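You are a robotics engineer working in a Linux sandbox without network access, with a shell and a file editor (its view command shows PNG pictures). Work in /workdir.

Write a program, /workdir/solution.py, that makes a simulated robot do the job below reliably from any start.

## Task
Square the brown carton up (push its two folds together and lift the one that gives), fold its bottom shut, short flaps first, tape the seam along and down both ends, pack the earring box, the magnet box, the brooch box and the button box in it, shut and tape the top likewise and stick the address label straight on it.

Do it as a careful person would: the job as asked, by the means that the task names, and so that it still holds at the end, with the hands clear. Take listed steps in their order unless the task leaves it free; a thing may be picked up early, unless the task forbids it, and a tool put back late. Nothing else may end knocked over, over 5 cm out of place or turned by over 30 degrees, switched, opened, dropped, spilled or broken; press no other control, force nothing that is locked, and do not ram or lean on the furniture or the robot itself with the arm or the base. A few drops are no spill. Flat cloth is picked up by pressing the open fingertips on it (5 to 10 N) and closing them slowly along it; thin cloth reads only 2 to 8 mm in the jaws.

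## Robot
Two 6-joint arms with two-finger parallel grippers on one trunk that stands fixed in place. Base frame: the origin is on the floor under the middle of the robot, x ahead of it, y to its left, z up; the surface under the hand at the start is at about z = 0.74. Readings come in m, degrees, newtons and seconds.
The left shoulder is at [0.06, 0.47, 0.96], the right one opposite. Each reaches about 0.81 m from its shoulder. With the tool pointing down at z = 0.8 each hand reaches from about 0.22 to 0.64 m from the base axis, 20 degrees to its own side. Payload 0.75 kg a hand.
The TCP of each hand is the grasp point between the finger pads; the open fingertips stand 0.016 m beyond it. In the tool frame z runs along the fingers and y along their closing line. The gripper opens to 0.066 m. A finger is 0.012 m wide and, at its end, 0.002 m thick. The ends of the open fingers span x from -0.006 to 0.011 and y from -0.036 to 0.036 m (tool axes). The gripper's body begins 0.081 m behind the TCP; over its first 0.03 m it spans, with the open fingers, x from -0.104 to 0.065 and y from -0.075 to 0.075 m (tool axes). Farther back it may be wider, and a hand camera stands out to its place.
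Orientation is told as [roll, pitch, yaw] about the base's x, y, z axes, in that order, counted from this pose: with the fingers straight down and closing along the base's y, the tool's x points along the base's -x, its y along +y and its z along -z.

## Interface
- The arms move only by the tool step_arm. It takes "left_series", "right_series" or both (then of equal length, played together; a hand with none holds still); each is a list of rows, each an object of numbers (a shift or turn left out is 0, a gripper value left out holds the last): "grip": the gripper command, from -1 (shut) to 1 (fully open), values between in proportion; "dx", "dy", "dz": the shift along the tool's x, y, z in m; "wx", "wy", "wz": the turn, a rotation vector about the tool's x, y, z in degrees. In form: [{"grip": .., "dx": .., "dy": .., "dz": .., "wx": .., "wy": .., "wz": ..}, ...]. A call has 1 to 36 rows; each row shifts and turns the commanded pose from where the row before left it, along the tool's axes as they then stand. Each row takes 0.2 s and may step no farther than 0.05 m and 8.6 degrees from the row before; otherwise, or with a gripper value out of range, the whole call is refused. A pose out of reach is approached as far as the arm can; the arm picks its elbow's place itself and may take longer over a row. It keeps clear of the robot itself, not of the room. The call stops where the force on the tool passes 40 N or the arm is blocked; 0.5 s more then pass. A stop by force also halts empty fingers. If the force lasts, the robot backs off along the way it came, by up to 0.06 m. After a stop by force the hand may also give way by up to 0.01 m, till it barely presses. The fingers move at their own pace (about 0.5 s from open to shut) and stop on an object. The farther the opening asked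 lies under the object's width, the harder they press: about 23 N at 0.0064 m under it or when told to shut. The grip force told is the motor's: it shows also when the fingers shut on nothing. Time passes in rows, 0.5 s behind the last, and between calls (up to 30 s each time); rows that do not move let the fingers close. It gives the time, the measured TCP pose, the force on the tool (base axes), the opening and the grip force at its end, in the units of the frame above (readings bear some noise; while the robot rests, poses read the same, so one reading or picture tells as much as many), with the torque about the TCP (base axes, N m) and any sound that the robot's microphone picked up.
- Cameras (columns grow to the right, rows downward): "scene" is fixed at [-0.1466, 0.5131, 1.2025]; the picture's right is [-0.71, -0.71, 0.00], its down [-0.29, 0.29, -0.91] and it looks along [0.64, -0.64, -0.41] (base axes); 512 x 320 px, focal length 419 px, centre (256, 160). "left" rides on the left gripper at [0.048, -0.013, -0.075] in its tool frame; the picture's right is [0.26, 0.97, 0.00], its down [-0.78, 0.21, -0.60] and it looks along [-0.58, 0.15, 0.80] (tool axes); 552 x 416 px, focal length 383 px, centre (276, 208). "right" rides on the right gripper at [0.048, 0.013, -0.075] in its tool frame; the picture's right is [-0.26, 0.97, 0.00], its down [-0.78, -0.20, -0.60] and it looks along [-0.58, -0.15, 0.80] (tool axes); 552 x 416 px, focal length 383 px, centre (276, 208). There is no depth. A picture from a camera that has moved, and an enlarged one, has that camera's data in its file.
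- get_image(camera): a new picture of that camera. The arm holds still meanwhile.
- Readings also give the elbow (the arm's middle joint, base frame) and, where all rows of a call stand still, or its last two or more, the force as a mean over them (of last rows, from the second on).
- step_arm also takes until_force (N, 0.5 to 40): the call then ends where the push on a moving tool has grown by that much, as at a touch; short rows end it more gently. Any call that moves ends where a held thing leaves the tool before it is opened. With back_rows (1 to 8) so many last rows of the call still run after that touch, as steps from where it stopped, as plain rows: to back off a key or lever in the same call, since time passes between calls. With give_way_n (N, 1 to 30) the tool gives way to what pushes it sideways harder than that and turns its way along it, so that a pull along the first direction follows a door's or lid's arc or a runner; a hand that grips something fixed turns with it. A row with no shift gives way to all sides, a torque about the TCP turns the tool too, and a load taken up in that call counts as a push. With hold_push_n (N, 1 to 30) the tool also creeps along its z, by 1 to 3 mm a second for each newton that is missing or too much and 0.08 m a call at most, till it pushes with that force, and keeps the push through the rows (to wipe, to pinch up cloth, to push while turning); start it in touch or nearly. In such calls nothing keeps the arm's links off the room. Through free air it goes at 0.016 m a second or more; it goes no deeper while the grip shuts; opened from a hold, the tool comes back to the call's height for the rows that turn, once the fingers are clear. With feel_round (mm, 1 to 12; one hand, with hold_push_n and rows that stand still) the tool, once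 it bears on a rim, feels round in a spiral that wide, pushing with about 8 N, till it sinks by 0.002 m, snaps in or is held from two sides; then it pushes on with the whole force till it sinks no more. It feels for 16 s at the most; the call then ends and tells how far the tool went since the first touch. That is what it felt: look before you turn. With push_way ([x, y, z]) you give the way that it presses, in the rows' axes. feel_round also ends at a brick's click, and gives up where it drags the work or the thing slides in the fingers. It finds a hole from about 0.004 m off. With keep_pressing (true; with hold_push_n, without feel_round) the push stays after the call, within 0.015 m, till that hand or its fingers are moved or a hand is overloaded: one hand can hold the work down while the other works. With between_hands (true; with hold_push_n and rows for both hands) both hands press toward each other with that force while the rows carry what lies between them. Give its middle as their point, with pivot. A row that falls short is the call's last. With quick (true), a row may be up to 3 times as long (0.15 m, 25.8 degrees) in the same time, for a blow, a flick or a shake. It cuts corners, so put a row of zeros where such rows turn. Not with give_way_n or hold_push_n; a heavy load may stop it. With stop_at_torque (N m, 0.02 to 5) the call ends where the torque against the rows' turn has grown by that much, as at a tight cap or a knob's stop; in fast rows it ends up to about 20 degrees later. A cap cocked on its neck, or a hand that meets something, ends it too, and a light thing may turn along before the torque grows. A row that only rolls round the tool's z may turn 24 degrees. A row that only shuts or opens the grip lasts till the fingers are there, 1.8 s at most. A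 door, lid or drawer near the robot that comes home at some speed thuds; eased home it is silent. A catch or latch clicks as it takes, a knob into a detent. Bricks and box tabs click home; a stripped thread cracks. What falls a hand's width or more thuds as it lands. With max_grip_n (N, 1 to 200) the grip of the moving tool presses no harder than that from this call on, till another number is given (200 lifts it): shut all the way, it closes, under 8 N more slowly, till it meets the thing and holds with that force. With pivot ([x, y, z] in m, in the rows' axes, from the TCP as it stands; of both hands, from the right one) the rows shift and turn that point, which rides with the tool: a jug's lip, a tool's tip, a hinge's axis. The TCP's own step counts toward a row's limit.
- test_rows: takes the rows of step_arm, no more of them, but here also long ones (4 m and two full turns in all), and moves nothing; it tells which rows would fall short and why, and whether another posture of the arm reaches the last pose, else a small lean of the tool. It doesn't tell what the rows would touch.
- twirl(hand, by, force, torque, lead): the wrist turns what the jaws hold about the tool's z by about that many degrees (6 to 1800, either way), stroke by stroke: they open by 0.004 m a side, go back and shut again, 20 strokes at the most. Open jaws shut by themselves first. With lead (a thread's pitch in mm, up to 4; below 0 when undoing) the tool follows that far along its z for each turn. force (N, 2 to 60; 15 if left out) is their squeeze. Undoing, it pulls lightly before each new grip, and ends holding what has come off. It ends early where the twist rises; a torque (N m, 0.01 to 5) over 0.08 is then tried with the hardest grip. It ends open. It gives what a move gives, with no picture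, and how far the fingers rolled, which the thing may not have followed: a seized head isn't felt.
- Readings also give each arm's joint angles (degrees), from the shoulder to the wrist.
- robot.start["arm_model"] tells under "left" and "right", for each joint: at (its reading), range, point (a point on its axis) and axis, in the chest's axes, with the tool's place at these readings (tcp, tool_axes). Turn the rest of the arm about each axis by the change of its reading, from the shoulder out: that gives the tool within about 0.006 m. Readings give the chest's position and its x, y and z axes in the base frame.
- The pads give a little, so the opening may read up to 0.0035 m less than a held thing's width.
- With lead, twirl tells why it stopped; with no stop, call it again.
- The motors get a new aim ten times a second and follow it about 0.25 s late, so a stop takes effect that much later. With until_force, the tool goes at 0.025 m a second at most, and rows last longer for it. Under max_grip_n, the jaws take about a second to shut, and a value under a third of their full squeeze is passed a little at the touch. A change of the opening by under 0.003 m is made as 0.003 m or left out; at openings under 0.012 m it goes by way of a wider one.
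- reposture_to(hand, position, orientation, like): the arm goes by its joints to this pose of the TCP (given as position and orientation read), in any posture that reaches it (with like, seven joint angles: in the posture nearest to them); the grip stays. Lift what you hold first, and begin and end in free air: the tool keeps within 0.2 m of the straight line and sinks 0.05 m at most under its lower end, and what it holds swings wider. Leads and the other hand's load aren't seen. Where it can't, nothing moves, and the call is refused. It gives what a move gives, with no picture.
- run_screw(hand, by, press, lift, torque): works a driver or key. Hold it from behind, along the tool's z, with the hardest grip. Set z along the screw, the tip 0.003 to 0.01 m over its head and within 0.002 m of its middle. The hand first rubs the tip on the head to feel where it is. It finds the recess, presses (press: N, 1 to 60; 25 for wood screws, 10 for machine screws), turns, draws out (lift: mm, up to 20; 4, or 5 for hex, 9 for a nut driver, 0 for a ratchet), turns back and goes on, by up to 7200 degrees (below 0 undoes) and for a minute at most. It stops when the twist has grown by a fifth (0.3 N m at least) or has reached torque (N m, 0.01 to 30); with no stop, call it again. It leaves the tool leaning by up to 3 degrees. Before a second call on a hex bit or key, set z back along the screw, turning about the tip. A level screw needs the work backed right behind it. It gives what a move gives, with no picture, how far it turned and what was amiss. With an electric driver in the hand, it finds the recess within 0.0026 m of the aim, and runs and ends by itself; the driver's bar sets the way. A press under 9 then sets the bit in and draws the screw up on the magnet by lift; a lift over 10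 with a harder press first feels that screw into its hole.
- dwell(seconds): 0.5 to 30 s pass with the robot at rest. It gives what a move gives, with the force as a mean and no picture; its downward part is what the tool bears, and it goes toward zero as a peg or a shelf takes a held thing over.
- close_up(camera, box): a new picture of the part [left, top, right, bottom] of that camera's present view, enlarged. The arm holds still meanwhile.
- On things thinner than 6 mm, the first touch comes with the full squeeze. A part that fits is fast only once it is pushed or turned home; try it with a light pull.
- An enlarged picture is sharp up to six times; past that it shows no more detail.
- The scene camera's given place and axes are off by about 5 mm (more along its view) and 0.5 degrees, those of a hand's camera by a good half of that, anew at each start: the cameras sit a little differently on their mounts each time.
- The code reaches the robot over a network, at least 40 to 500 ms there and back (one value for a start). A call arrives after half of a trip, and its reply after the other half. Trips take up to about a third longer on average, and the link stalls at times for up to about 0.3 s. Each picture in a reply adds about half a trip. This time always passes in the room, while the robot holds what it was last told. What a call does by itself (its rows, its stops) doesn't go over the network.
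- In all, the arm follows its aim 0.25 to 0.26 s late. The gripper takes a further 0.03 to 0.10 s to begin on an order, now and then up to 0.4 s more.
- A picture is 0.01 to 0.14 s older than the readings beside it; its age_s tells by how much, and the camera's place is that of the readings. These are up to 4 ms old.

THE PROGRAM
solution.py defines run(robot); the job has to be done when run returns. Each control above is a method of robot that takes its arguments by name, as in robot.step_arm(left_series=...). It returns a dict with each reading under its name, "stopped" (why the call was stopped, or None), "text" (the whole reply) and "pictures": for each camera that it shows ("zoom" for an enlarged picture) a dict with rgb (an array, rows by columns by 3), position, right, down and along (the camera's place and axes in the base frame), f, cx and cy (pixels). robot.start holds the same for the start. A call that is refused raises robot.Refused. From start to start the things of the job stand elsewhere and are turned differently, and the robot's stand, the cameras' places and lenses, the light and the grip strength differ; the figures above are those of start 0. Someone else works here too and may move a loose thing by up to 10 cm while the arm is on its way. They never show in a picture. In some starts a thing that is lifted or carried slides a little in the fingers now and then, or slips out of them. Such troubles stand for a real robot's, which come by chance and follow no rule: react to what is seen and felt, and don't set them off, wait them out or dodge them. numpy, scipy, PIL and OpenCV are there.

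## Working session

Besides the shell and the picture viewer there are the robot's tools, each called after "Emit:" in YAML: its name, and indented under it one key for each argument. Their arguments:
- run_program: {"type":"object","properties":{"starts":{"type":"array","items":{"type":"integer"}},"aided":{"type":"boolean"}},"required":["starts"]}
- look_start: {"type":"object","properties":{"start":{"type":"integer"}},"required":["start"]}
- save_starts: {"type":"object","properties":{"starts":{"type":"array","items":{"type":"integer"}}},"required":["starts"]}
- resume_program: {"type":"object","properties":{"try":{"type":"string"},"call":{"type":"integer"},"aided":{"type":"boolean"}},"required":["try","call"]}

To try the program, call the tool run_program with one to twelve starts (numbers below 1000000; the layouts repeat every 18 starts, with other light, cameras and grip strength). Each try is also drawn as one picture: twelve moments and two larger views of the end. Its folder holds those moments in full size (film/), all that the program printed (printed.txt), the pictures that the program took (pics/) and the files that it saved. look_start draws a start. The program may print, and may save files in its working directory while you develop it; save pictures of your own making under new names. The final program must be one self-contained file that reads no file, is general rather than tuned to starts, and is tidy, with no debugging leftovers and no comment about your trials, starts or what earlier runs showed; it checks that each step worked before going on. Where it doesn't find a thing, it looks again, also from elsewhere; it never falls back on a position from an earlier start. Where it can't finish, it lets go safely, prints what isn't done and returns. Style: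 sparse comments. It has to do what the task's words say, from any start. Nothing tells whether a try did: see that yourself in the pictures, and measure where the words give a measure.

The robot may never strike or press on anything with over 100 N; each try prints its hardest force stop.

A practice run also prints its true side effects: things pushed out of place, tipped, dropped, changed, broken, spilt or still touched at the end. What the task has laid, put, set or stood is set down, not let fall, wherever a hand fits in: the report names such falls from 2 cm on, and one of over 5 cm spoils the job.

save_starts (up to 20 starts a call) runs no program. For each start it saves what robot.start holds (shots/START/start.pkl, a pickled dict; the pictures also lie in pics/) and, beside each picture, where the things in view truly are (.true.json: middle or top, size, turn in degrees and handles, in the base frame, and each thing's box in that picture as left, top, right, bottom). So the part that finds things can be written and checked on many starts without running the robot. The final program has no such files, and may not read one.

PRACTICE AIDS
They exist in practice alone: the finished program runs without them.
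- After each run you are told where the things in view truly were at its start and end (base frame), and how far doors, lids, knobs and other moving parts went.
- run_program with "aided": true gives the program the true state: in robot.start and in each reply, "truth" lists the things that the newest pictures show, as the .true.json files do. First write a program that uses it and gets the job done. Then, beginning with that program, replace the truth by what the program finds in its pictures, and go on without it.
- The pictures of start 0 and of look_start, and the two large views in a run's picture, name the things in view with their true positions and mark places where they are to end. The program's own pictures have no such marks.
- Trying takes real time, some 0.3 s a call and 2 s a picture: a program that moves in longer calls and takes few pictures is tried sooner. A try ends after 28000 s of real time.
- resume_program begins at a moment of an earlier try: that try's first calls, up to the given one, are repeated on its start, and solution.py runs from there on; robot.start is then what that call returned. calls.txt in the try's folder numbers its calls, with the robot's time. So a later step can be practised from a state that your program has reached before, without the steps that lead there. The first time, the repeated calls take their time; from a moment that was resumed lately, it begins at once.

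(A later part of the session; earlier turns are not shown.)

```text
truly, at the start (base frame, m): brown carton middle [0.395, -0.163, 0.742], turned -90.0 degrees; earring box middle [0.325, 0.189, 0.753], turned -99.0 degrees; brown carton inside top [0.353, -0.163, 0.818], turned -90.0 degrees; magnet box middle [0.344, 0.031, 0.755], turned -8.0 degrees; brooch box middle [0.449, 0.06, 0.752], turned 69.0 degrees; button box middle [0.442, 0.158, 0.754], turned 34.0 degrees; address label middle [0.585, 0.131, 0.815], turned -117.0 degrees; brown carton left wall middle [0.395, -0.133, 0.748], turned to 2.0 degrees (shut 90.0, open 0.0); brown carton left bottom flap middle [0.313, -0.132, 0.748], turned to 0.0 degrees (shut 90.0, open 0.0); brown carton front bottom flap middle [0.308, -0.162, 0.742], turned to 0.0 degrees (shut 90.0, open 0.0); label feeder middle [0.608, 0.119, 0.777], turned -117.0 degrees; brown carton back wall middle [0.394, -0.313, 0.751], turned to 178.0 degrees (shut 90.0, open 0.0); brown carton back bottom flap middle [0.307, -0.312, 0.751], turned to 0.0 degrees (shut 90.0, open 0.0); brown carton left top flap middle [0.477, -0.134, 0.748], turned to 0.0 degrees (shut 90.0, open 0.0); brown carton front top flap middle [0.481, -0.164, 0.742], turned to 0.0 degrees (shut 90.0, open 0.0); brown carton right bottom flap middle [0.311, -0.342, 0.744], turned to -0.0 degrees (shut 90.0, open 0.0)
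truly, at the end (base frame, m): brown carton middle [0.459, -0.088, 0.79], turned -46.0 degrees; address label middle [0.377, -0.165, 0.84], turned -137.0 degrees; brown carton back top flap middle [0.38, -0.173, 0.838], turned to 90.3 degrees (shut 90.0, open 0.0); brown carton back wall middle [0.352, -0.199, 0.79], turned to 92.6 degrees (shut 90.0, open 0.0); brown carton right top flap middle [0.452, -0.194, 0.834], turned to 90.0 degrees (shut 90.0, open 0.0); brown carton right wall middle [0.48, -0.221, 0.79], turned to 87.4 degrees (shut 90.0, open 0.0); brown carton left top flap middle [0.359, -0.093, 0.834], turned to 90.0 degrees (shut 90.0, open 0.0); brown carton front top flap middle [0.431, -0.114, 0.838], turned to 89.9 degrees (shut 90.0, open 0.0); red tape gun middle [0.48, -0.532, 0.769], turned 9.0 degrees; brown carton left wall middle [0.331, -0.067, 0.79], turned to 87.4 degrees (shut 90.0, open 0.0)
truly, parts that move: brown carton left wall turns from 90 (shut) to 0 (open) degrees: 2 at the start, 2 to 135 on the way, 87.4 at the end; brown carton left bottom flap turns from 90 (shut) to 0 (open) degrees: 0 at the start, 0 to 147.8 on the way, 89.7 at the end; brown carton front bottom flap turns from 90 (shut) to 0 (open) degrees: 0 at the start, -0.1 to 90.3 on the way, 90 at the end; brown carton back wall turns from 90 (shut) to 0 (open) degrees: 178 at the start, 45 to 178 on the way, 92.6 at the end; brown carton back bottom flap turns from 90 (shut) to 0 (open) degrees: 0 at the start, 0 to 90.4 on the way, 90 at the end; brown carton left top flap turns from 90 (shut) to 0 (open) degrees: 0 at the start, 0 to 148.8 on the way, 90 at the end; brown carton front top flap turns from 90 (shut) to 0 (open) degrees: 0 at the start, -68.7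 to 90.3 on the way, 89.9 at the end; brown carton right bottom flap turns from 90 (shut) to 0 (open) degrees: -0 at the start, -0 to 147.9 on the way, 89.8 at the end

start 72: the program ran to its end; ended at 1719 s after 836 calls; force stops 0; side effects: none; picture: runs/090_start72/film.png
truly, at the start (base frame, m): brown carton middle [0.439, -0.115, 0.742], turned -90.0 degrees; earring box middle [0.343, 0.064, 0.753], turned 35.0 degrees; brown carton inside top [0.397, -0.115, 0.818], turned -90.0 degrees; magnet box middle [0.44, 0.181, 0.755], turned -123.0 degrees; brooch box middle [0.465, 0.056, 0.752], turned 1.0 degrees; button box middle [0.318, 0.231, 0.754], turned -91.0 degrees; address label middle [0.595, 0.182, 0.815], turned -108.0 degrees; brown carton left bottom flap middle [0.357, -0.085, 0.748], turned to 0.0 degrees (shut 90.0, open 0.0); brown carton front bottom flap middle [0.353, -0.115, 0.742], turned to 0.0 degrees (shut 90.0, open 0.0); brown carton left wall middle [0.439, -0.085, 0.748], turned to 2.0 degrees (shut 90.0, open 0.0); brown carton back bottom flap middle [0.353, -0.265, 0.751], turned to 0.0 degrees (shut 90.0, open 0.0); brown carton right bottom flap middle [0.356, -0.295, 0.744], turned to -0.0 degrees (shut 90.0, open 0.0); brown carton back wall middle [0.439, -0.265, 0.751], turned to 178.0 degrees (shut 90.0, open 0.0); brown carton left top flap middle [0.522, -0.085, 0.748], turned to 0.0 degrees (shut 90.0, open 0.0); brown carton front top flap middle [0.526, -0.115, 0.742], turned to 0.0 degrees (shut 90.0, open 0.0); brown carton back top flap middle [0.525, -0.265, 0.751], turned to 0.0 degrees (shut 90.0, open 0.0)
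truly, at the end (base frame, m): brown carton middle [0.456, -0.087, 0.79], turned -45.0 degrees; address label middle [0.378, -0.167, 0.84], turned -135.0 degrees; brown carton back top flap middle [0.377, -0.172, 0.838], turned to 90.3 degrees (shut 90.0, open 0.0); brown carton back wall middle [0.35, -0.199, 0.79], turned to 92.0 degrees (shut 90.0, open 0.0); brown carton right top flap middle [0.45, -0.192, 0.834], turned to 90.0 degrees (shut 90.0, open 0.0); brown carton right wall middle [0.478, -0.219, 0.79], turned to 88.0 degrees (shut 90.0, open 0.0); brown carton left top flap middle [0.355, -0.093, 0.834], turned to 90.0 degrees (shut 90.0, open 0.0); brown carton front top flap middle [0.429, -0.114, 0.838], turned to 90.2 degrees (shut 90.0, open 0.0); brown carton left wall middle [0.327, -0.067, 0.79], turned to 88.0 degrees (shut 90.0, open 0.0); red tape gun middle [0.511, -0.552, 0.769], turned 12.0 degrees; label feeder middle [0.62, 0.174, 0.777], turned -108.0 degrees
truly, parts that move: brown carton left bottom flap turns from 90 (shut) to 0 (open) degrees: 0 at the start, 0 to 149.6 on the way, 89.7 at the end; brown carton front bottom flap turns from 90 (shut) to 0 (open) degrees: 0 at the start, 0 to 90.3 on the way, 90 at the end; brown carton left wall turns from 90 (shut) to 0 (open) degrees: 2 at the start, 2 to 135 on the way, 88 at the end; brown carton back bottom flap turns from 90 (shut) to 0 (open) degrees: 0 at the start, 0 to 90.3 on the way, 90 at the end; brown carton right bottom flap turns from 90 (shut) to 0 (open) degrees: -0 at the start, -0 to 152.2 on the way, 89.7 at the end; brown carton back wall turns from 90 (shut) to 0 (open) degrees: 178 at the start, 45 to 178 on the way, 92 at the end; brown carton left top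 flap turns from 90 (shut) to 0 (open) degrees: 0 at the start, 0 to 151.3 on the way, 90 at the end; brown carton front top flap turns from 90 (shut) to 0 (open) degrees: 0 at the start, -69.3 to 90.4 on the way, 90.2 at the end

start 73: the program ran to its end; ended at 1424 s after 746 calls; force stops 0; side effects: none; picture: runs/090_start73/film.png
truly, at the start (base frame, m): brown carton middle [0.426, -0.021, 0.742], turned -97.0 degrees; earring box middle [0.309, 0.33, 0.753], turned -161.0 degrees; brown carton inside top [0.384, -0.016, 0.818], turned -97.0 degrees; magnet box middle [0.36, 0.175, 0.755], turned -72.0 degrees; brooch box middle [0.467, 0.209, 0.752], turned 169.0 degrees; button box middle [0.445, 0.319, 0.754], turned 4.0 degrees; address label middle [0.567, 0.21, 0.815], turned -76.0 degrees; brown carton left bottom flap middle [0.348, 0.018, 0.748], turned to 0.0 degrees (shut 90.0, open 0.0); brown carton front bottom flap middle [0.34, -0.011, 0.742], turned to 0.0 degrees (shut 90.0, open 0.0); brown carton back bottom flap middle [0.323, -0.16, 0.751], turned to 0.0 degrees (shut 90.0, open 0.0); brown carton left wall middle [0.43, 0.009, 0.748], turned to 2.0 degrees (shut 90.0, open 0.0); toadstool cap middle [0.51, 0.525, 0.749], turned 90.0 degrees; brown carton back wall middle [0.409, -0.17, 0.751], turned to 178.0 degrees (shut 90.0, open 0.0); label feeder middle [0.593, 0.217, 0.777], turned -76.0 degrees; toadstool cap middle [0.51, 0.595, 0.749], turned 90.0 degrees; brown carton left top flap middle [0.511, -0.001, 0.748], turned to 0.0 degrees (shut 90.0, open 0.0)
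truly, at the end (base frame, m): brown carton middle [0.463, -0.072, 0.79], turned -42.0 degrees; address label middle [0.388, -0.153, 0.84], turned -132.0 degrees; brown carton back top flap middle [0.387, -0.159, 0.838], turned to 90.3 degrees (shut 90.0, open 0.0); brown carton back wall middle [0.361, -0.188, 0.79], turned to 90.6 degrees (shut 90.0, open 0.0); brown carton right top flap middle [0.463, -0.176, 0.834], turned to 90.0 degrees (shut 90.0, open 0.0); brown carton left top flap middle [0.361, -0.084, 0.834], turned to 90.0 degrees (shut 90.0, open 0.0); brown carton right wall middle [0.492, -0.201, 0.79], turned to 89.4 degrees (shut 90.0, open 0.0); red tape gun middle [0.494, -0.438, 0.769], turned 15.0 degrees; brown carton front top flap middle [0.437, -0.101, 0.838], turned to 90.2 degrees (shut 90.0, open 0.0); brown carton back bottom flap middle [0.387, -0.159, 0.742], turned to 90.0 degrees (shut 90.0, open 0.0); brown carton left wall middle [0.332, -0.059, 0.79], turned to 89.4 degrees (shut 90.0, open 0.0); toadstool cap middle [0.51, 0.525, 0.749], turned 90.0 degrees; brown carton left bottom flap middle [0.361, -0.084, 0.745], turned to 89.7 degrees (shut 90.0, open 0.0); brown carton front bottom flap middle [0.437, -0.101, 0.742], turned to 90.0 degrees (shut 90.0, open 0.0); label feeder middle [0.593, 0.217, 0.777], turned -76.0 degrees
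truly, parts that move: brown carton left bottom flap turns from 90 (shut) to 0 (open) degrees: 0 at the start, 0 to 146.4 on the way, 89.7 at the end; brown carton front bottom flap turns from 90 (shut) to 0 (open) degrees: 0 at the start, -0.1 to 90.4 on the way, 90 at the end; brown carton back bottom flap turns from 90 (shut) to 0 (open) degrees: 0 at the start, 0 to 90.4 on the way, 90 at the end; brown carton left wall turns from 90 (shut) to 0 (open) degrees: 2 at the start, 2 to 135 on the way, 89.4 at the end; brown carton back wall turns from 90 (shut) to 0 (open) degrees: 178 at the start, 45 to 178 on the way, 90.6 at the end; brown carton left top flap turns from 90 (shut) to 0 (open) degrees: 0 at the start, 0 to 148 on the way, 90 at the end; brown carton front top flap turns from 90 (shut) to 0 (open) degrees: 0 at the start, -72.9 to 90.3 on the way, 90.2 at the end; brown carton back top flap turns from 90 (shut) to 0 (open) degrees: 0 at the start, -71.2 to 90.4 on the way, 90.3 at the end

start 74: the program ran to its end; ended at 1465 s after 776 calls; force stops 0; side effects: none; picture: runs/090_start74/film.png
truly, at the start (base frame, m): brown carton middle [0.43, -0.161, 0.742], turned -90.0 degrees; earring box middle [0.305, 0.08, 0.753], turned -69.0 degrees; brown carton inside top [0.388, -0.161, 0.818], turned -90.0 degrees; magnet box middle [0.344, 0.245, 0.755], turned -152.0 degrees; brooch box middle [0.425, 0.039, 0.752], turned -92.0 degrees; button box middle [0.462, 0.209, 0.754], turned 41.0 degrees; address label middle [0.57, 0.094, 0.815], turned -90.0 degrees; brown carton left bottom flap middle [0.348, -0.131, 0.748], turned to 0.0 degrees (shut 90.0, open 0.0); brown carton front bottom flap middle [0.344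, -0.161, 0.742], turned to 0.0 degrees (shut 90.0, open 0.0); brown carton left wall middle [0.43, -0.131, 0.748], turned to 2.0 degrees (shut 90.0, open 0.0); brown carton back bottom flap middle [0.344, -0.311, 0.751], turned to 0.0 degrees (shut 90.0, open 0.0); brown carton back wall middle [0.43, -0.311, 0.751], turned to 178.0 degrees (shut 90.0, open 0.0); brown carton right bottom flap middle [0.348, -0.341, 0.744], turned to -0.0 degrees (shut 90.0, open 0.0); brown carton left top flap middle [0.512, -0.131, 0.748], turned to 0.0 degrees (shut 90.0, open 0.0); brown carton right wall middle [0.43, -0.341, 0.744], turned to 2.0 degrees (shut 90.0, open 0.0); brown carton front top flap middle [0.516, -0.161, 0.742], turned to 0.0 degrees (shut 90.0, open 0.0)
truly, at the end (base frame, m): brown carton middle [0.472, -0.077, 0.79], turned -44.0 degrees; address label middle [0.395, -0.155, 0.84], turned -134.0 degrees; toadstool stem middle [0.346, 0.416, 0.768], turned -90.0 degrees; corner log middle [0.346, 0.46, 0.779], turned -90.0 degrees; brown carton back top flap middle [0.393, -0.161, 0.838], turned to 90.3 degrees (shut 90.0, open 0.0); toadstool stem middle [0.394, 0.416, 0.768], turned -90.0 degrees; corner log middle [0.394, 0.46, 0.779], turned -90.0 degrees; brown carton back wall middle [0.366, -0.188, 0.79], turned to 90.4 degrees (shut 90.0, open 0.0); corner log middle [0.394, 0.504, 0.779], turned -90.0 degrees; brown carton right top flap middle [0.468, -0.18, 0.834], turned to 90.0 degrees (shut 90.0, open 0.0); brown carton right wall middle [0.496, -0.207, 0.79], turned to 89.6 degrees (shut 90.0, open 0.0); brown carton left top flap middle [0.37, -0.085, 0.834], turned to 90.0 degrees (shut 90.0, open 0.0); brown carton front top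 flap middle [0.446, -0.105, 0.838], turned to 90.2 degrees (shut 90.0, open 0.0); toadstool cap middle [0.51, 0.375, 0.749], turned 90.0 degrees; toadstool cap middle [0.51, 0.445, 0.749], turned 90.0 degrees; brown carton left wall middle [0.342, -0.059, 0.79], turned to 89.6 degrees (shut 90.0, open 0.0)
truly, parts that move: brown carton left bottom flap turns from 90 (shut) to 0 (open) degrees: 0 at the start, 0 to 146.6 on the way, 89.7 at the end; brown carton front bottom flap turns from 90 (shut) to 0 (open) degrees: 0 at the start, 0 to 90.3 on the way, 90 at the end; brown carton left wall turns from 90 (shut) to 0 (open) degrees: 2 at the start, 2 to 135 on the way, 89.6 at the end; brown carton back bottom flap turns from 90 (shut) to 0 (open) degrees: 0 at the start, 0 to 90.4 on the way, 90 at the end; brown carton back wall turns from 90 (shut) to 0 (open) degrees: 178 at the start, 45 to 178 on the way, 90.4 at the end; brown carton right bottom flap turns from 90 (shut) to 0 (open) degrees: -0 at the start, -0 to 150.7 on the way, 89.8 at the end; brown carton left top flap turns from 90 (shut) to 0 (open) degrees: 0 at the start, 0 to 145.8 on the way, 90 at the end; brown carton right wall turns from 90 (shut) to 0 (open) degrees: 2 at the start, 2 to 135 on the way, 89.6 at the end

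start 75: the program ran to its end; ended at 1814 s after 891 calls; force stops 0; side effects: none; picture: runs/090_start75/film.png
truly, at the start (base frame, m): brown carton middle [0.477, -0.15, 0.742], turned -105.0 degrees; earring box middle [0.54, 0.028, 0.753], turned 124.0 degrees; brown carton inside top [0.436, -0.139, 0.818], turned -105.0 degrees; magnet box middle [0.351, 0.196, 0.755], turned 19.0 degrees; brooch box middle [0.382, 0.037, 0.752], turned 137.0 degrees; button box middle [0.485, 0.216, 0.754], turned 89.0 degrees; address label middle [0.607, 0.179, 0.815], turned -100.0 degrees; brown carton left bottom flap middle [0.405, -0.099, 0.748], turned to 0.0 degrees (shut 90.0, open 0.0); brown carton front bottom flap middle [0.394, -0.127, 0.742], turned to 0.0 degrees (shut 90.0, open 0.0); brown carton back bottom flap middle [0.354, -0.272, 0.751], turned to 0.0 degrees (shut 90.0, open 0.0); label feeder middle [0.633, 0.174, 0.777], turned -100.0 degrees; brown carton left wall middle [0.485, -0.121, 0.748], turned to 2.0 degrees (shut 90.0, open 0.0); brown carton back wall middle [0.438, -0.294, 0.751], turned to 178.0 degrees (shut 90.0, open 0.0); brown carton left top flap middle [0.564, -0.142, 0.748], turned to 0.0 degrees (shut 90.0, open 0.0); toadstool stem middle [0.396, 0.466, 0.768], turned -90.0 degrees; brown carton front top flap middle [0.56, -0.172, 0.742], turned to 0.0 degrees (shut 90.0, open 0.0)
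truly, at the end (base frame, m): brown carton middle [0.467, -0.084, 0.79], turned -45.0 degrees; address label middle [0.387, -0.159, 0.84], turned -135.0 degrees; brown carton back top flap middle [0.386, -0.167, 0.838], turned to 90.3 degrees (shut 90.0, open 0.0); brown carton back wall middle [0.359, -0.194, 0.79], turned to 90.2 degrees (shut 90.0, open 0.0); toadstool stem middle [0.396, 0.466, 0.768], turned -90.0 degrees; brown carton right top flap middle [0.462, -0.188, 0.834], turned to 90.4 degrees (shut 90.0, open 0.0); corner log middle [0.396, 0.51, 0.779], turned -90.0 degrees; toadstool stem middle [0.444, 0.466, 0.768], turned -90.0 degrees; corner log middle [0.444, 0.51, 0.779], turned -90.0 degrees; brown carton right wall middle [0.489, -0.214, 0.79], turned to 89.8 degrees (shut 90.0, open 0.0); brown carton left top flap middle [0.364, -0.091, 0.834], turned to 90.4 degrees (shut 90.0, open 0.0); brown carton front top flap middle [0.44, -0.112, 0.838], turned to 90.3 degrees (shut 90.0, open 0.0); brown carton left wall middle [0.337, -0.064, 0.79], turned to 89.8 degrees (shut 90.0, open 0.0); toadstool cap middle [0.56, 0.425, 0.749], turned 90.0 degrees; red tape gun middle [0.514, -0.555, 0.769], turned 8.0 degrees; toadstool cap middle [0.56, 0.495, 0.749], turned 90.0 degrees
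truly, parts that move: brown carton left bottom flap turns from 90 (shut) to 0 (open) degrees: 0 at the start, 0 to 143 on the way, 89.7 at the end; brown carton front bottom flap turns from 90 (shut) to 0 (open) degrees: 0 at the start, -0.1 to 90.5 on the way, 90 at the end; brown carton back bottom flap turns from 90 (shut) to 0 (open) degrees: 0 at the start, 0 to 90.5 on the way, 90 at the end; brown carton left wall turns from 90 (shut) to 0 (open) degrees: 2 at the start, 2 to 135 on the way, 89.8 at the end; brown carton back wall turns from 90 (shut) to 0 (open) degrees: 178 at the start, 45 to 178 on the way, 90.2 at the end; brown carton left top flap turns from 90 (shut) to 0 (open) degrees: 0 at the start, 0 to 150.9 on the way, 90.4 at the end; brown carton front top flap turns from 90 (shut) to 0 (open) degrees: 0 at the start, -72.7 to 90.5 on the way, 90.3 at the end; brown carton back top flap turns from 90 (shut) to 0 (open) degrees: 0 at the start, -72 to 90.5 on the way, 90.3 at the end
```

```bash
cd /workdir; for s in 56 58 67 68 69 70 71 72 73 74 75; do echo "#### $s"; grep -E "TROUBLE|UNDONE|WHY|^== " runs/090_start$s/log.txt | cut -c1-150 | tr '\n' '|' | cut -c1-1400; echo; done
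```

```text
#### 56
== see 0 0.0 14:46|== clear 38 75.0 14:50|  WHY put the button box aside (0.102, 0.405, 0.312, 90, True) left m 32 [ -34   35  104   22   57 -139] q5 57 (13, 'magnet box', 29, '2/3') | m 12 [ |  WHY put the button box aside (0.102, 0.405, 0.312, 270, True) left m 39 [-13  28 120 -42  34 113] q5 34 (-14, 'beyond', 12, '2/3') | m 25 [-13  20 1|  WHY put the button box aside (0.107, 0.420, 0.312, 90, True) left m 30 [ -33   37  101   22   58 -138] q5 58 (21, 'magnet box', 29, '2/3') | m 12 [ |  WHY put the earring box aside (0.018, 0.285, 0.328, 0, True) left m 22 [ -44    8  152   76   16 -117] q5 16 (-1, 'robot', 12, '2/3') | m 22 [ -44  |  WHY put the earring box aside (0.018, 0.285, 0.328, 90, True) left m 20 [ -44   24  129   22   46 -153] q5 46 (20, 'robot', 24, '2/3') | m 10 [ -44 |  WHY put the earring box aside (0.018, 0.285, 0.328, 180, True) left m 6 [-25  26 124 -12  51 164] q5 51 (1, 'beyond', 19, '2/3') | m 0 [-25  17 124 |  WHY put the brooch box aside (0.129, 0.495, 0.312, 90, True) left m 16 [ -32   51   75   30   76 -135] q5 76 (9, 'later', 9, '0/3') | m 16 [ -32   5|  WHY put the brooch box aside (0.129, 0.495, 0.312, 270, True) left m 26 [ -6  40  99 -49  49 120] q5 49 (-31, 'beyond', 12, '2/3') | m 26 [ -6  40  |  WHY put the brooch box aside (0.134, 0.51, 0.312, 90, True) left m 13 [ -31   53   71   30   78 -133] q5 78 (12, 'later', 9, '0/3') | m 13 [ -31   5

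#### 58
== see 0 0.0 14:47|== clear 38 60.8 14:51|  WHY put the magnet box aside (0.062, 0.280, 0.312, 90, True) left m 15 [ -47   24  127   21   48 -153] q5 48 (16, 'robot', 24, '2/3') | m 6 [ -47   |  WHY put the magnet box aside (0.062, 0.280, 0.312, 270, True) left m 27 [-20  10 146 -54  26 120] q5 23 (-11, 'beyond', 12, '2/3') | m 27 [-20  10 1|  WHY put the magnet box aside (0.066, 0.295, 0.312, 90, True) left m 17 [ -45   25  124   21   49 -152] q5 49 (29, 'button box', 33, '2/3') | m 6 [ -|  WHY put the brooch box aside (0.138, 0.535, 0.312, 90, True) left m 16 [ -26   51   69   21   71 -125] q5 71 (22, 'earring box', 29, '2/3') | m 8 [ |  WHY put the brooch box aside (0.138, 0.535, 0.312, 270, True) left m 24 [-10  43  86 -29  51  99] q5 51 (-10, 'beyond', 12, '2/3') | m 19 [-10  38  |  WHY put the brooch box aside (0.143, 0.55, 0.312, 90, True) left m 14 [ -26   54   64   21   73 -123] q5 73 (27, 'robot', 0, '1/3') | m 8 [ -26   49|== stand 113 203.2 15:00|== shut 218 394.9 15:12|== seal 252 465.8 15:17|== turn 385 731.6 15:36|== fill 447 847.2 15:43|== shut2 587 1101.3 15:57|== seal2 641 1199.5 16:03|TROUBLE 770 seal2 Trouble('the tape does not cover the seam')|== seal2 778 1488.3 16:24|TROUBLE 895 seal2 Trouble('the tape does not cover the seam')|== seal2 903 1761.1 16:43|== label 1027 2021.6 17:01|UNDONE [] 1095 2168.8 17:10 cpu 161|

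#### 67
== see 0 0.0 14:46|== clear 38 59.3 14:50|  WHY put the magnet box aside (0.143, 0.56, 0.312, 90, True) left m 19 [ -15   48   74   -2   58 -104] q5 58 (24, 'beyond', 13, '2/3') | m -8 [-15  4|  WHY put the magnet box aside (0.143, 0.56, 0.312, 270, True) left m 17 [-20  50  69   2  61  69] q5 61 (14, 'earring box', 33, '2/3') | m -9 [ -20  |  WHY put the magnet box aside (0.191, 0.56, 0.296, 0, True) left m 12 [-18  55  60   0  67 -18] q5 67 (18, 'earring box', 35, '2/3') | m -9 [-18  50 |  WHY put the brooch box aside (0.369, 0.515, 0.232, 90, True) left m -17 [ -35   84   12   25  126 -127] q5 126 (-19, 'feeder', 12, '1/3') | m -26 [ |  WHY put the brooch box aside (0.369, 0.515, 0.232, 270, True) left m 27 [-16  40 107  84 -33 -29] q5 33 (-1, 'earring box', 12, '2/3') | m 22 [-16  |  WHY put the brooch box aside (0.404, 0.47, 0.216, 90, True) left m -17 [ -39   84   12   22  127 -132] q5 127 (-34, 'later', 7, '2/3') | m -27 [ -39|== stand 74 134.0 14:55|== shut 141 260.5 15:03|== seal 174 326.8 15:07|== turn 304 579.5 15:27|== fill 350 660.9 15:32|== shut2 490 902.3 15:46|== seal2 539 986.4 15:51|TROUBLE 568 seal2 Trouble('a move stopped short: stopped in row 12 (right hand): the held thing left the tool; the commanded pose is now the measured |== seal2 595 1110.3 15:58|== label 696 1307.8 16:13|UNDONE [] 764 1439.9 16:23 cpu 120|

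#### 68
== see 0 0.0 14:46|== clear 38 60.8 14:50|TROUBLE 46 clear Trouble('a move stopped short: stopped in row 4 (left hand): the held thing left the tool; the commanded pose is now the measured one|== clear 52 81.6 14:51|  WHY put the button box aside (0.093, 0.387, 0.312, 90, True) left m 39 [ -30   28  114   11   43 -129] q5 43 (17, 'magnet box', 38, '2/3') | m -1 [ |  WHY put the button box aside (0.093, 0.387, 0.312, 270, True) left m 42 [-21  25 121 -16  32  82] q5 32 (7, 'beyond', 12, '2/3') | m 3 [ -21   17  1|  WHY put the button box aside (0.098, 0.402, 0.312, 90, True) left m 37 [ -29   29  111   11   44 -127] q5 44 (28, 'magnet box', 38, '2/3') | m -1 [ |  WHY put the brooch box aside (0.120, 0.477, 0.312, 90, True) left m 31 [ -28   34  104   25   39 -138] q5 39 (12, 'button box', 29, '2/3') | m 12 [ |  WHY put the brooch box aside (0.120, 0.477, 0.312, 270, True) left m 25 [-14  42  87 -16  62  83] q5 62 (7, 'beyond', 12, '2/3') | m 6 [-14  36  87 |  WHY put the brooch box aside (0.125, 0.492, 0.312, 90, True) left m 31 [ -27   35  100   24   41 -136] q5 41 (26, 'button box', 30, '2/3') | m 11 [ |== stand 115 189.8 14:58|== shut 232 391.0 15:11|== seal 266 462.5 15:16|== turn 394 712.8 15:36|== fill 446 820.4 15:42|== shut2 618 1129.2 15:59|== seal2 669 1224.9 16:05|== label 796 1479.0 16:24|UNDONE [] 859 1599.2 16:34 cpu 122|

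#### 69
== see 0 0.0 14:47|== clear 38 60.4 14:51|  WHY put the brooch box aside (0.089, 0.422, 0.312, 90, True) left m 30 [ -33   36  100   22   58 -137] q5 58 (15, 'magnet box', 33, '2/3') | m 12 [ |  WHY put the brooch box aside (0.089, 0.422, 0.312, 270, True) left m 38 [-13  29 116 -39  36 109] q5 36 (-11, 'beyond', 12, '2/3') | m 22 [-13  22 1|  WHY put the brooch box aside (0.119, 0.422, 0.312, 30, True) left m 39 [ -33   28  119   43   30 -101] q5 30 (16, 'earring box', 29, '2/3') | m 27 [|  WHY put the button box aside (0.258, 0.347, 0.248, 0, True) left m 40 [-37  27 117  -1  36 -37] q5 36 (15, 'earring box', 29, '2/3') | m -11 [-37  1|  WHY put the button box aside (0.258, 0.347, 0.248, 180, True) left m 28 [-38  19 117   1  44 142] q5 35 (13, 'earring box', 33, '2/3') | m -8 [ -38 |  WHY put the button box aside (0.263, 0.362, 0.248, 0, True) left m 38 [-36  28 114  -1  38 -35] q5 38 (8, 'brooch box', 40, '2/3') | m -11 [-36  21 |TROUBLE 70 clear TypeError("'NoneType' object is not subscriptable")|  WHY put the button box aside (0.267, 0.377, 0.248, 0, True) left m 38 [-35  29 112   0  38 -35] q5 38 (7, 'brooch box', 40, '2/3') | m -9 [ -35   22|  WHY put the button box aside (0.267, 0.377, 0.248, 180, True) left m 24 [-35  30 112   0  40 146] q5 40 (7, 'brooch box', 32, '2/3') | m -11 [-35  2|  WHY put the button box aside (0.302, 0.332, 0.232, 90, True) left m 40 [ -41   

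#### 70
== see 0 0.0 14:47|== clear 38 57.3 14:50|  WHY put the brooch box aside (0.062, 0.280, 0.312, 90, True) left m 18 [ -47   24  127   21   48 -153] q5 48 (16, 'robot', 24, '2/3') | m 7 [ -47   |  WHY put the brooch box aside (0.062, 0.280, 0.312, 270, True) left m 28 [-21  10 146 -54  26 119] q5 23 (-11, 'beyond', 12, '2/3') | m 28 [-21  10 1|  WHY put the brooch box aside (0.066, 0.295, 0.312, 90, True) left m 20 [ -45   25  125   21   49 -152] q5 49 (31, 'robot', 24, '2/3') | m 8 [ -45   |== stand 83 137.8 14:56|== shut 160 282.8 15:05|== seal 193 347.2 15:09|== turn 317 605.5 15:29|== fill 366 702.2 15:35|  WHY pack the magnet box (0, 0) left m -7 [-49  62  16 -23 117 121] q5 88 (7, 'carton', 12, '8/10') | m -13 [ -49   62   16  157 -117  -59] q5 88 (7,|  WHY pack the magnet box (0.04, 0.004) left m -12 [-49  64  12 -24 119 120] q5 89 (7, 'carton', 12, '8/10') | m -16 [ -49   64   12  156 -119  -60] q|  WHY pack the magnet box (0.08, 0.008) left m -12 [-49  64  12 -24 119 120] q5 89 (7, 'carton', 12, '9/10') | m -16 [ -49   64   12  156 -119  -60] q|TROUBLE 440 fill Trouble('no way to pack the magnet box')|  WHY put the magnet box aside (0.167, 0.37, 0.296, 60, True) left m 37 [ -44   30  117   37   47 -133] q5 47 (12, 'button box', 38, '2/3') | m 22 [ -|  WHY put the magnet box aside (0.167, 0.37, 0.296, 240, True) left m 36 [-15  30 117 -37  47 134] q5 47 (-16, 'beyond', 12

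#### 71
== see 0 0.0 14:46|== clear 38 57.5 14:49|  WHY put the button box aside (0.089, 0.37, 0.312, 90, True) left m 27 [ -37   31  112   22   53 -143] q5 53 (25, 'earring box', 29, '2/3') | m 12 [ |  WHY put the button box aside (0.089, 0.37, 0.312, 270, True) left m 44 [-15  24 127 -44  31 114] q5 31 (-10, 'beyond', 12, '2/3') | m 25 [-15  15 12|  WHY put the button box aside (0.093, 0.385, 0.312, 90, True) left m 29 [ -36   32  109   22   54 -141] q5 54 (33, 'robot', 0, '2/3') | m 12 [ -36   |  WHY put the brooch box aside (0.116, 0.459, 0.312, 90, True) left m 27 [ -30   41   91   23   62 -134] q5 62 (26, 'button box', 29, '2/3') | m 13 [ |  WHY put the brooch box aside (0.116, 0.459, 0.312, 270, True) left m 34 [-11  33 107 -36  41 106] q5 41 (-11, 'beyond', 12, '2/3') | m 20 [-11  27 1|  WHY put the brooch box aside (0.120, 0.475, 0.312, 90, True) left m 25 [ -30   43   87   22   63 -132] q5 63 (27, 'robot', 0, '2/3') | m 13 [ -30   |== stand 103 177.8 14:58|== shut 226 404.4 15:12|== seal 274 500.8 15:18|== turn 403 750.8 15:36|== fill 453 841.0 15:42|== shut2 605 1113.6 15:57|== seal2 654 1198.5 16:03|== label 777 1420.5 16:20|UNDONE [] 840 1537.4 16:29 cpu 125|

#### 72
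== see 0 0.0 14:47|== clear 38 67.7 14:51|  WHY put the magnet box aside (0.093, 0.387, 0.312, 90, True) left m 38 [ -31   28  114   13   44 -131] q5 44 (21, 'button box', 38, '2/3') | m 5 [ -|  WHY put the magnet box aside (0.093, 0.387, 0.312, 270, True) left m 42 [-20  25 121 -19  32  85] q5 32 (4, 'beyond', 12, '2/3') | m 2 [-20  17 120 |  WHY put the magnet box aside (0.098, 0.402, 0.312, 90, True) left m 37 [ -30   30  110   13   46 -129] q5 46 (30, 'button box', 29, '2/3') | m 5 [ -|  WHY put the brooch box aside (0.120, 0.477, 0.312, 90, True) left m 18 [ -33   49   80   30   75 -137] q5 75 (6, 'feeder', 19, '2/3') | m 18 [ -33  |  WHY put the brooch box aside (0.120, 0.477, 0.312, 270, True) left m 29 [ -6  38 104 -51  47 123] q5 47 (-30, 'beyond', 12, '2/3') | m 29 [ -6  38 1|  WHY put the brooch box aside (0.125, 0.492, 0.312, 90, True) left m 16 [ -32   51   76   30   76 -136] q5 76 (2, 'feeder', 19, '2/3') | m 16 [ -32  |== stand 96 201.4 15:00|== shut 159 332.0 15:08|== seal 215 462.8 15:16|== turn 361 770.2 15:39|== fill 417 878.2 15:45|== shut2 598 1242.6 16:06|== seal2 651 1343.8 16:12|== label 767 1582.6 16:31|UNDONE [] 836 1718.6 16:41 cpu 141|

#### 73
== see 0 0.0 14:47|== clear 38 55.3 14:50|  WHY put the brooch box aside (0.228, 0.349, 0.264, 90, True) left m 19 [ -55   44   98   35   75 -151] q5 75 (-33, 'later', 10, '1/3') | m 21 [ -55 |  WHY put the brooch box aside (0.228, 0.349, 0.264, 270, True) left m 22 [ -9  34 123 -64  53 151] q5 53 (-17, 'beyond', 12, '1/3') | m 33 [ -9  34 1|  WHY put the brooch box aside (0.233, 0.364, 0.264, 90, True) left m 20 [ -54   45   95   36   76 -149] q5 76 (-36, 'later', 8, '0/3') | m 22 [ -54  |  WHY put the magnet box aside (0.338, 0.394, 0.232, 90, True) left m 32 [ -40   35  100   10   52 -136] q5 52 (-7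, 'later', 12, '0/3') | m -5 [ -40  |  WHY put the magnet box aside (0.338, 0.394, 0.232, 270, True) left m 38 [-31  29 111 -15  35  72] q5 35 (-7, 'later', 25, '0/3') | m 6 [ -31   23  1|  WHY put the magnet box aside (0.368, 0.394, 0.232, 30, True) left m 37 [-40  30 110  16  38 -82] q5 38 (-1, 'later', 19, '0/3') | m 0 [ -40   23  10|  WHY put the brooch box aside (0.254, 0.274, 0.248, 90, True) left m 23 [ -45   22  113   -4   62 -146] q5 54 (12, 'later', 12, '1/3') | m -2 [-45  2|  WHY put the brooch box aside (0.254, 0.274, 0.248, 270, True) left m 29 [-47  15 145  53   6 -23] q5 6 (-10, 'robot', 19, '2/3') | m -33 [ -47   15 |  WHY put the brooch box aside (0.258, 0.289, 0.248, 90, True) left m 25 [ -44   23  111   -4   63 -145] q5 56 (5, 'magnet box', 33, '2/3') | m -3 [-4

#### 74
== see 0 0.0 14:47|== clear 38 57.7 14:50|  WHY put the button box aside (0.102, 0.405, 0.312, 90, True) left m 31 [ -34   35  104   23   57 -140] q5 57 (13, 'magnet box', 29, '2/3') | m 12 [ |  WHY put the button box aside (0.102, 0.405, 0.312, 270, True) left m 39 [-13  28 120 -43  35 113] q5 35 (-13, 'beyond', 12, '2/3') | m 25 [-13  20 1|  WHY put the button box aside (0.107, 0.420, 0.312, 90, True) left m 30 [ -33   37  100   23   58 -138] q5 58 (21, 'magnet box', 29, '2/3') | m 12 [ |  WHY put the earring box aside (0.018, 0.285, 0.328, 0, True) left m 22 [ -45    7  152   78   17 -120] q5 17 (-4, 'robot', 12, '2/3') | m 22 [ -45  |  WHY put the earring box aside (0.018, 0.285, 0.328, 90, True) left m 20 [ -45   24  128   22   47 -153] q5 47 (21, 'robot', 24, '2/3') | m 11 [ -45 |  WHY put the earring box aside (0.018, 0.285, 0.328, 180, True) left m 5 [-25  26 124 -12  52 165] q5 52 (2, 'beyond', 19, '2/3') | m 0 [-25  18 123 |  WHY put the brooch box aside (0.129, 0.495, 0.312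, 90, True) left m 9 [ -35   57   68   36   86 -137] q5 86 (-15, 'later', 9, '0/3') | m 9 [ -35   5|  WHY put the brooch box aside (0.129, 0.495, 0.312, 270, True) left m 23 [ -2  43  99 -60  55 132] q5 55 (-49, 'beyond', 12, '2/3') | m 23 [ -2  43  |  WHY put the brooch box aside (0.134, 0.51, 0.312, 90, True) left m 7 [ -34   60   63   36   88 -135] q5 88 (-6, 'later', 9, '0/3') | m 7 [ -34   60 

#### 75
== see 0 0.0 14:47|== clear 38 65.3 14:51|  WHY put the button box aside (0.062, 0.332, 0.312, 90, True) left m 14 [ -47   35  108   25   66 -153] q5 66 (-5, 'later', 9, '2/3') | m 17 [ -47   |  WHY put the button box aside (0.062, 0.332, 0.312, 270, True) left m 28 [ -4  23 138 -67  37 147] q5 37 (-26, 'beyond', 12, '2/3') | m 36 [ -4  17 1|  WHY put the button box aside (0.066, 0.347, 0.312, 90, True) left m 15 [ -46   36  105   25   66 -152] q5 66 (-6, 'later', 9, '0/3') | m 18 [ -46   |  WHY put the magnet box aside (0.107, 0.482, 0.312, 90, True) left m 23 [ -29   44   86   22   64 -131] q5 64 (26, 'button box', 29, '2/3') | m 15 [ |  WHY put the magnet box aside (0.107, 0.482, 0.312, 270, True) left m 30 [-11  36 101 -33  43 104] q5 43 (-12, 'beyond', 12, '2/3') | m 16 [-11  30 1|  WHY put the magnet box aside (0.111, 0.497, 0.312, 90, True) left m 21 [ -28   46   82   22   66 -129] q5 66 (27, 'robot', 0, '2/3') | m 15 [ -28   |  WHY put the brooch box aside (0.260, 0.572, 0.280, 120, True) left m -14 [ -25   80   12   13  107 -143] q5 107 (-17, 'feeder', 12, '2/3') | m -14 [|  WHY put the brooch box aside (0.260, 0.572, 0.280, 150, True) left m -13 [ -21   80   12    4  111 -171] q5 111 (-2, 'feeder', 24, '2/3') | m -13 [ |  WHY put the brooch box aside (0.260, 0.572, 0.280, 300, True) left m 22 [-15  45  83 -26  38  64] q5 38 (16, 'feeder', 40, '0/3') | m 9 [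 -15   39  
```

```bash
cd /workdir && cat src/49_work.py && cat dev/tq && dev/tq 090
```

```text
    # ------------------------------------------------------------ the whole

    PACKING = [(abs(y - 0.04) * 4 + (0.385 - x) * 4 + abs(yaw + 84) / 150, x, y, yaw)
               for x, y, yaw in product((0.385, 0.37), (0.04, 0.03), (-84, -77))]

    def open_carton(self):
        """The carton as it will stand to be packed."""
        place = self.PACKING[0][1:]
        if self.carton.roll == -180:
            return self.carton
        return self.carton.sheared(90).resting(*place, 0).folded(0, -35).folded(1, 0).resting(*place, 0)

    def clear_boxes(self):
        moves = dict.fromkeys(BOXES, 0)
        for attempt in range(10):
            waiting = [box for box in map(self.things.get, BOXES) if box.pose.p[1] < 0.195
                       or moves[box.name] < 2 and not self.can_take(box, 'left', True, 0.3 - 0.2 * moves[box.name])]
            if not waiting:
                return
            name = max(waiting, key=lambda box: box.pose.p[1] + bool(self.can_take(box, 'left')) - 0.4 * moves[box.name]).name
            moves[name] += 1
            self.park(name)
        raise Trouble('the boxes stay in the way')

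    def erect(self):
        if min(self.things[name].pose.p[1] for name in BOXES) < 0.19:
            self.clear_boxes()
        if self.carton.roll == 90:
            self.square()
        self.bring(0, self.bench())

    def shut_bottom(self):
        self.shut(self.bench())

    def turn_over(self):
        self.bring(-180, self.bench())

    def shut_top(self):
        self.shut(self.PACKING)

    def fill(self):
        for name in BOXES:
            for attempt in range(3):
                if name in self.things:
                    spread = self.carton.upper[::2].max() < -28
                    self.bring(-180, self.PACKING, near=0.025 if spread else 0.01)
                    if not spread:
                        self.long_flaps(-75)
                    self.pack(name)
            if name in self.things:
                raise Trouble(f'the {name} does not get into the carton')

    def steps(self):
        return [('find the things', self.explore), ('make room', self.clear_boxes), ('square the carton up', self.erect),
                ('fold the bottom shut', self.shut_bottom), ('tape the bottom', self.seal), ('turn the carton over', self.turn_over),
                ('pack the boxes', self.fill), ('fold the top shut', self.shut_top), ('tape the top', self.seal),
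                ('stick the label on', self.stick_label)]

    def back_off(self, hand):
        """Takes the hand off whatever it touches; tape that is being laid is drawn out till it tears."""
        arm, room = self.arms[hand], Room(self, hand)
        if self.unrolling and self.holder('gun') is arm:
            u, _, z = self.carton.lid.inv @ self.known('gun').pose @ ROLLER
            out = arm.now + self.carton.lid.R[:, 0] * np.sign(u) * 0.025 * (z < 0.005)
            self.move(right=[out, out + 0.15 * Z], step=0.008, rest=1)
        elif room.clearance(arm.q)[0] < 0.02:
            ways = [Z] if arm.load or self.steadied else [unit(up * Z - arm.now.R[:, 2]) for up in (0.4, 0.1, 9)]
            goals = [arm.inverse(arm.now + length * way, arm.q) for length in (0.04, 0.02, 0) for way in ways]
            self.swing(**{hand: max(goals, key=lambda q: (arm.margin(q) > -2, min(room.clearance(q)[0], 0.01)))}, pace=2, rest=1)

    def find_load(self, hand):
        """Checks that the hand still has what it held, and else looks where that has fallen."""
        name, thing = self.arms[hand].load[0], self.known(self.arms[hand].load[0])
        if name == 'label':
            if not self.succeeds(self.observe, name):
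                self.let_go(hand, 0.022)
                del self.things[name]
        elif not self.holds(hand):
            self.let_go(hand, 0.055)
            self.things[name] = thing.at(flat(*thing.pose.p[:2], thing.yaw)).on(TABLE)
            if name in BOXES:
                self.find_box(name)
            else:
                self.find_gun()

    def succeeds(self, action, *arguments, **more):
        try:
            action(*arguments, **more)
            return True
        except Exception as trouble:
            print(f'Trouble in {action.__name__}: {trouble}')
            return False

    def recover(self):
        """Frees the hands, finds anew what they may have moved and puts down what they hold."""
        for hand in HANDS[::-1]:
            self.succeeds(self.back_off, hand)
        self.steadied = self.unrolling = False
        for hand, arm in self.arms.items():
            self.succeeds(self.find_load if arm.load else self.withdraw, hand)
        if 'carton' in self.things:
            self.succeeds(self.observe, 'carton', angles=[k for k in self.carton.upper_index if self.carton.play[k] > 10])
        for hand, arm in self.arms.items():
            if arm.load and arm.load[0] in BOXES:
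                self.succeeds(self.put_by, hand)
        if self.holder('gun'):
            self.succeeds(self.return_gun)
        if self.holder('label') and self.failures % 2 == 0:
            self.succeeds(self.return_label)

    def work(self):
        """Gives the names of the steps that are not done."""
        steps = self.steps()
        while steps and self.failures < 5:
            if self.succeeds(steps[0][1]):
                steps, self.failures = steps[1:], 0
            else:
                self.failures += 1
                self.recover()
        if self.holder('label'):
            self.succeeds(self.return_label)
        for hand in HANDS:
            self.succeeds(self.withdraw, hand)
        return [name for name, _ in steps]


def run(robot):
    undone = Job(robot).work()
    print('Not done: ' + ', '.join(undone) if undone else 'The carton is packed, taped and labelled.')
#!/usr/bin/env python3
# tq RUN : near-end detail of all tapings
import sys, glob, re, numpy as np
for f in sorted(glob.glob(f'/workdir/runs/{sys.argv[1]}_start*/log.txt')):
    s=open(f).read()
    for part in re.split(r'(?=#\d+ tape the seam)', s)[1:]:
        part=re.split(r'\n== ',part)[0]; L=part.split('\n'); out=''; k=0
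        for l in L:
            m=re.search(r'\[ *(-?\d+)\. +-?\d+\. +(-?\d+)\.\] \[ *(-?\d+)\. +(-?\d+)\. +(-?\d+)\.\] (-?\d+) ([\d.]+)',l)
            if m:
                k+=1
                out+= f' {m[3]}/{m[5]} ' if k>=12 and k<=16 else '.'
            elif 'heard' in l: out+=''.join({'rip':'r','snap':'S'}.get(w.strip(" ']"),'?') for w in l.split('heard:')[1].split(','))
            elif 'hold the carton' in l: out+='H'
        g=re.findall(r'obs .* gun \[\d+,-?\d+,1?\d\d\d\] yaw (\S+) d(\d+)',part)
        print(f.split('start')[1][:-8],part.split()[0],re.search(r'seam: \[(\d*)',part)[1],out,'gun d',g and g[0][1],'BAD' if 'not cover' in part else 'ok')
56 #264 28 Hr.r.r.r.r.r.r.r.r.r.r.r -91/9 H -94/10 r -103/9 r -112/-8  -112/-26 ...S gun d 26 BAD
56 #404 24 Hr.r.r.r.......S. -90/6 H -92/7  -101/5  -108/-12  -107/-27 ... gun d 24 BAD
56 #543 24 Hr.r.r.r.r.r.r..r.rr.r.r -88/6 H -90/5  -100/5  -111/-11  -110/-28 ..S. gun d 20 BAD
56 #675 24 Hr.r.r.r......S.. -88/6 H -90/6  -99/5  -106/-13  -105/-27 ... gun d 24 BAD
56 #812 24 Hr.r.r.r......S.. -86/9 H -90/10  -99/10  -106/-8  -105/-25 ... gun d 16 BAD
58 #291 28 Hr.r..r..r.r..r.r.r.r -89/6 H -90/6 r -100/5 r -109/-11 r -108/-29 ...S gun d 7 ok
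58 #678 28 Hr.r.r.r.r.r.r...rr.. -90/4 HSr -86/4  -101/3 Sr -113/-9 r -113/-28 Sr...S gun d 17 BAD
58 #803 24 Hr.r.r.r.r.r.r..r.r.r.r -88/3 H -87/3  -99/2 Sr -106/-11 r -106/-28 Sr..r.S gun d 7 BAD
58 #935 24 Hr.r.r.r.r.r.r..r.r.rr.r -90/4 H -90/4 r -103/2 rr -108/-12 rSr -107/-30 ..r.S gun d 6 ok
67 #211 28 Hr.r.r.r..r.r..r.r.r.r -88/8 H -90/8 r -100/6 r -115/-13 r -113/-31 ...S gun d 7 ok
67 #613 24 Hr.r.r.rr.r.r.r..r.r.r.r -82/5 H -84/4  -94/3 r -112/-15 rSr -110/-34 ..r.S gun d 11 ok
68 #309 28 Hr.r.r.r..r.r..r.r.r.r -88/8 H -90/8 r -98/7 r -112/-12 r -111/-31 ...S gun d 5 ok
68 #706 28 Hr.r.r.r..r.r..r.r.r.r -85/9 H -86/8 r -97/7 r -110/-12 r -108/-31 Sr..r.S gun d 6 ok
69 #215 28 Hr.r.r.r.r.r.r....Sr. -86/6 HSr -89/7  -98/6 r -112/-12 r -111/-29 ...S gun d 13 BAD
69 #335 24 Hr.r.r.r..r.r..r.r.r. -87/7 Hr -89/6 r -98/5 r -112/-11 r -111/-29 ...S gun d 14 ok
69 #853 28 Hr.r.r.r..r.r..r.r.r.r -86/8 H -88/8 r -98/6 r -111/-9 r -110/-29 Sr..r.S gun d 6 ok
70 #230 28 Hr.r.r.r..r.r..r.r.r.r -89/11 Hr -94/11  -103/10 r -116/-11 r -116/-28 r...S gun d 20 ok
71 #313 28 Hr.r.r.r.r.r.r.r.r.r.r.r -86/9 H -90/8  -99/7 rr -115/-12 r -114/-30 ...S gun d 8 ok
71 #689 28 Hr..r.r.r.r.r..r.r.r.r -87/7 H -92/7 r -100/6 r -115/-10 r -114/-29 rSr..r.S gun d 8 ok
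72 #272 28 Hr.r.r.r..r.r..r.r.r.r -89/8 H -92/10 r -99/10 r -113/-11 r -112/-31 ...S gun d 4 ok
72 #686 28 Hr.r.r.rr.r.r.r..r.r.rr.r -83/7 H -85/6 r -96/5 r -111/-12 r -109/-32 Sr..r.S gun d 6 ok
73 #232 28 Hr.r.r.r.r.r.r.r.r.r.rr.r -88/11 H -91/11 r -103/10 rr -117/-11  -117/-28 r...S gun d 9 ok
73 #603 28 Hr.r.r.r..r.r..r.r.r.r -89/12 Hr -91/11  -102/11 r -114/-8 r -114/-27 r.Sr..S gun d 5 ok
74 #245 28 Hr.r.r.r..r.r..r.r.rr.r -88/7 H -90/7 r -100/5 r -110/-15 r -110/-32 ...S gun d 9 ok
74 #614 28 Hr.r.r.r.r.r.r..r.r.r.r -90/5 H -90/5 r -102/3 r -112/-11  -112/-29 rSr..r.S gun d 8 ok
75 #285 28 Hr.r.r.rr..r.r..r.r.r.r -88/5 H -90/8 r -99/5 r -109/-9 r -107/-29 ...S gun d 6 ok
75 #727 28 Hr.r.r.r..r.r..r.r.r.r -88/3 H -91/4 r -100/2  -107/-8 r -107/-28 Sr...S gun d 4 ok
```

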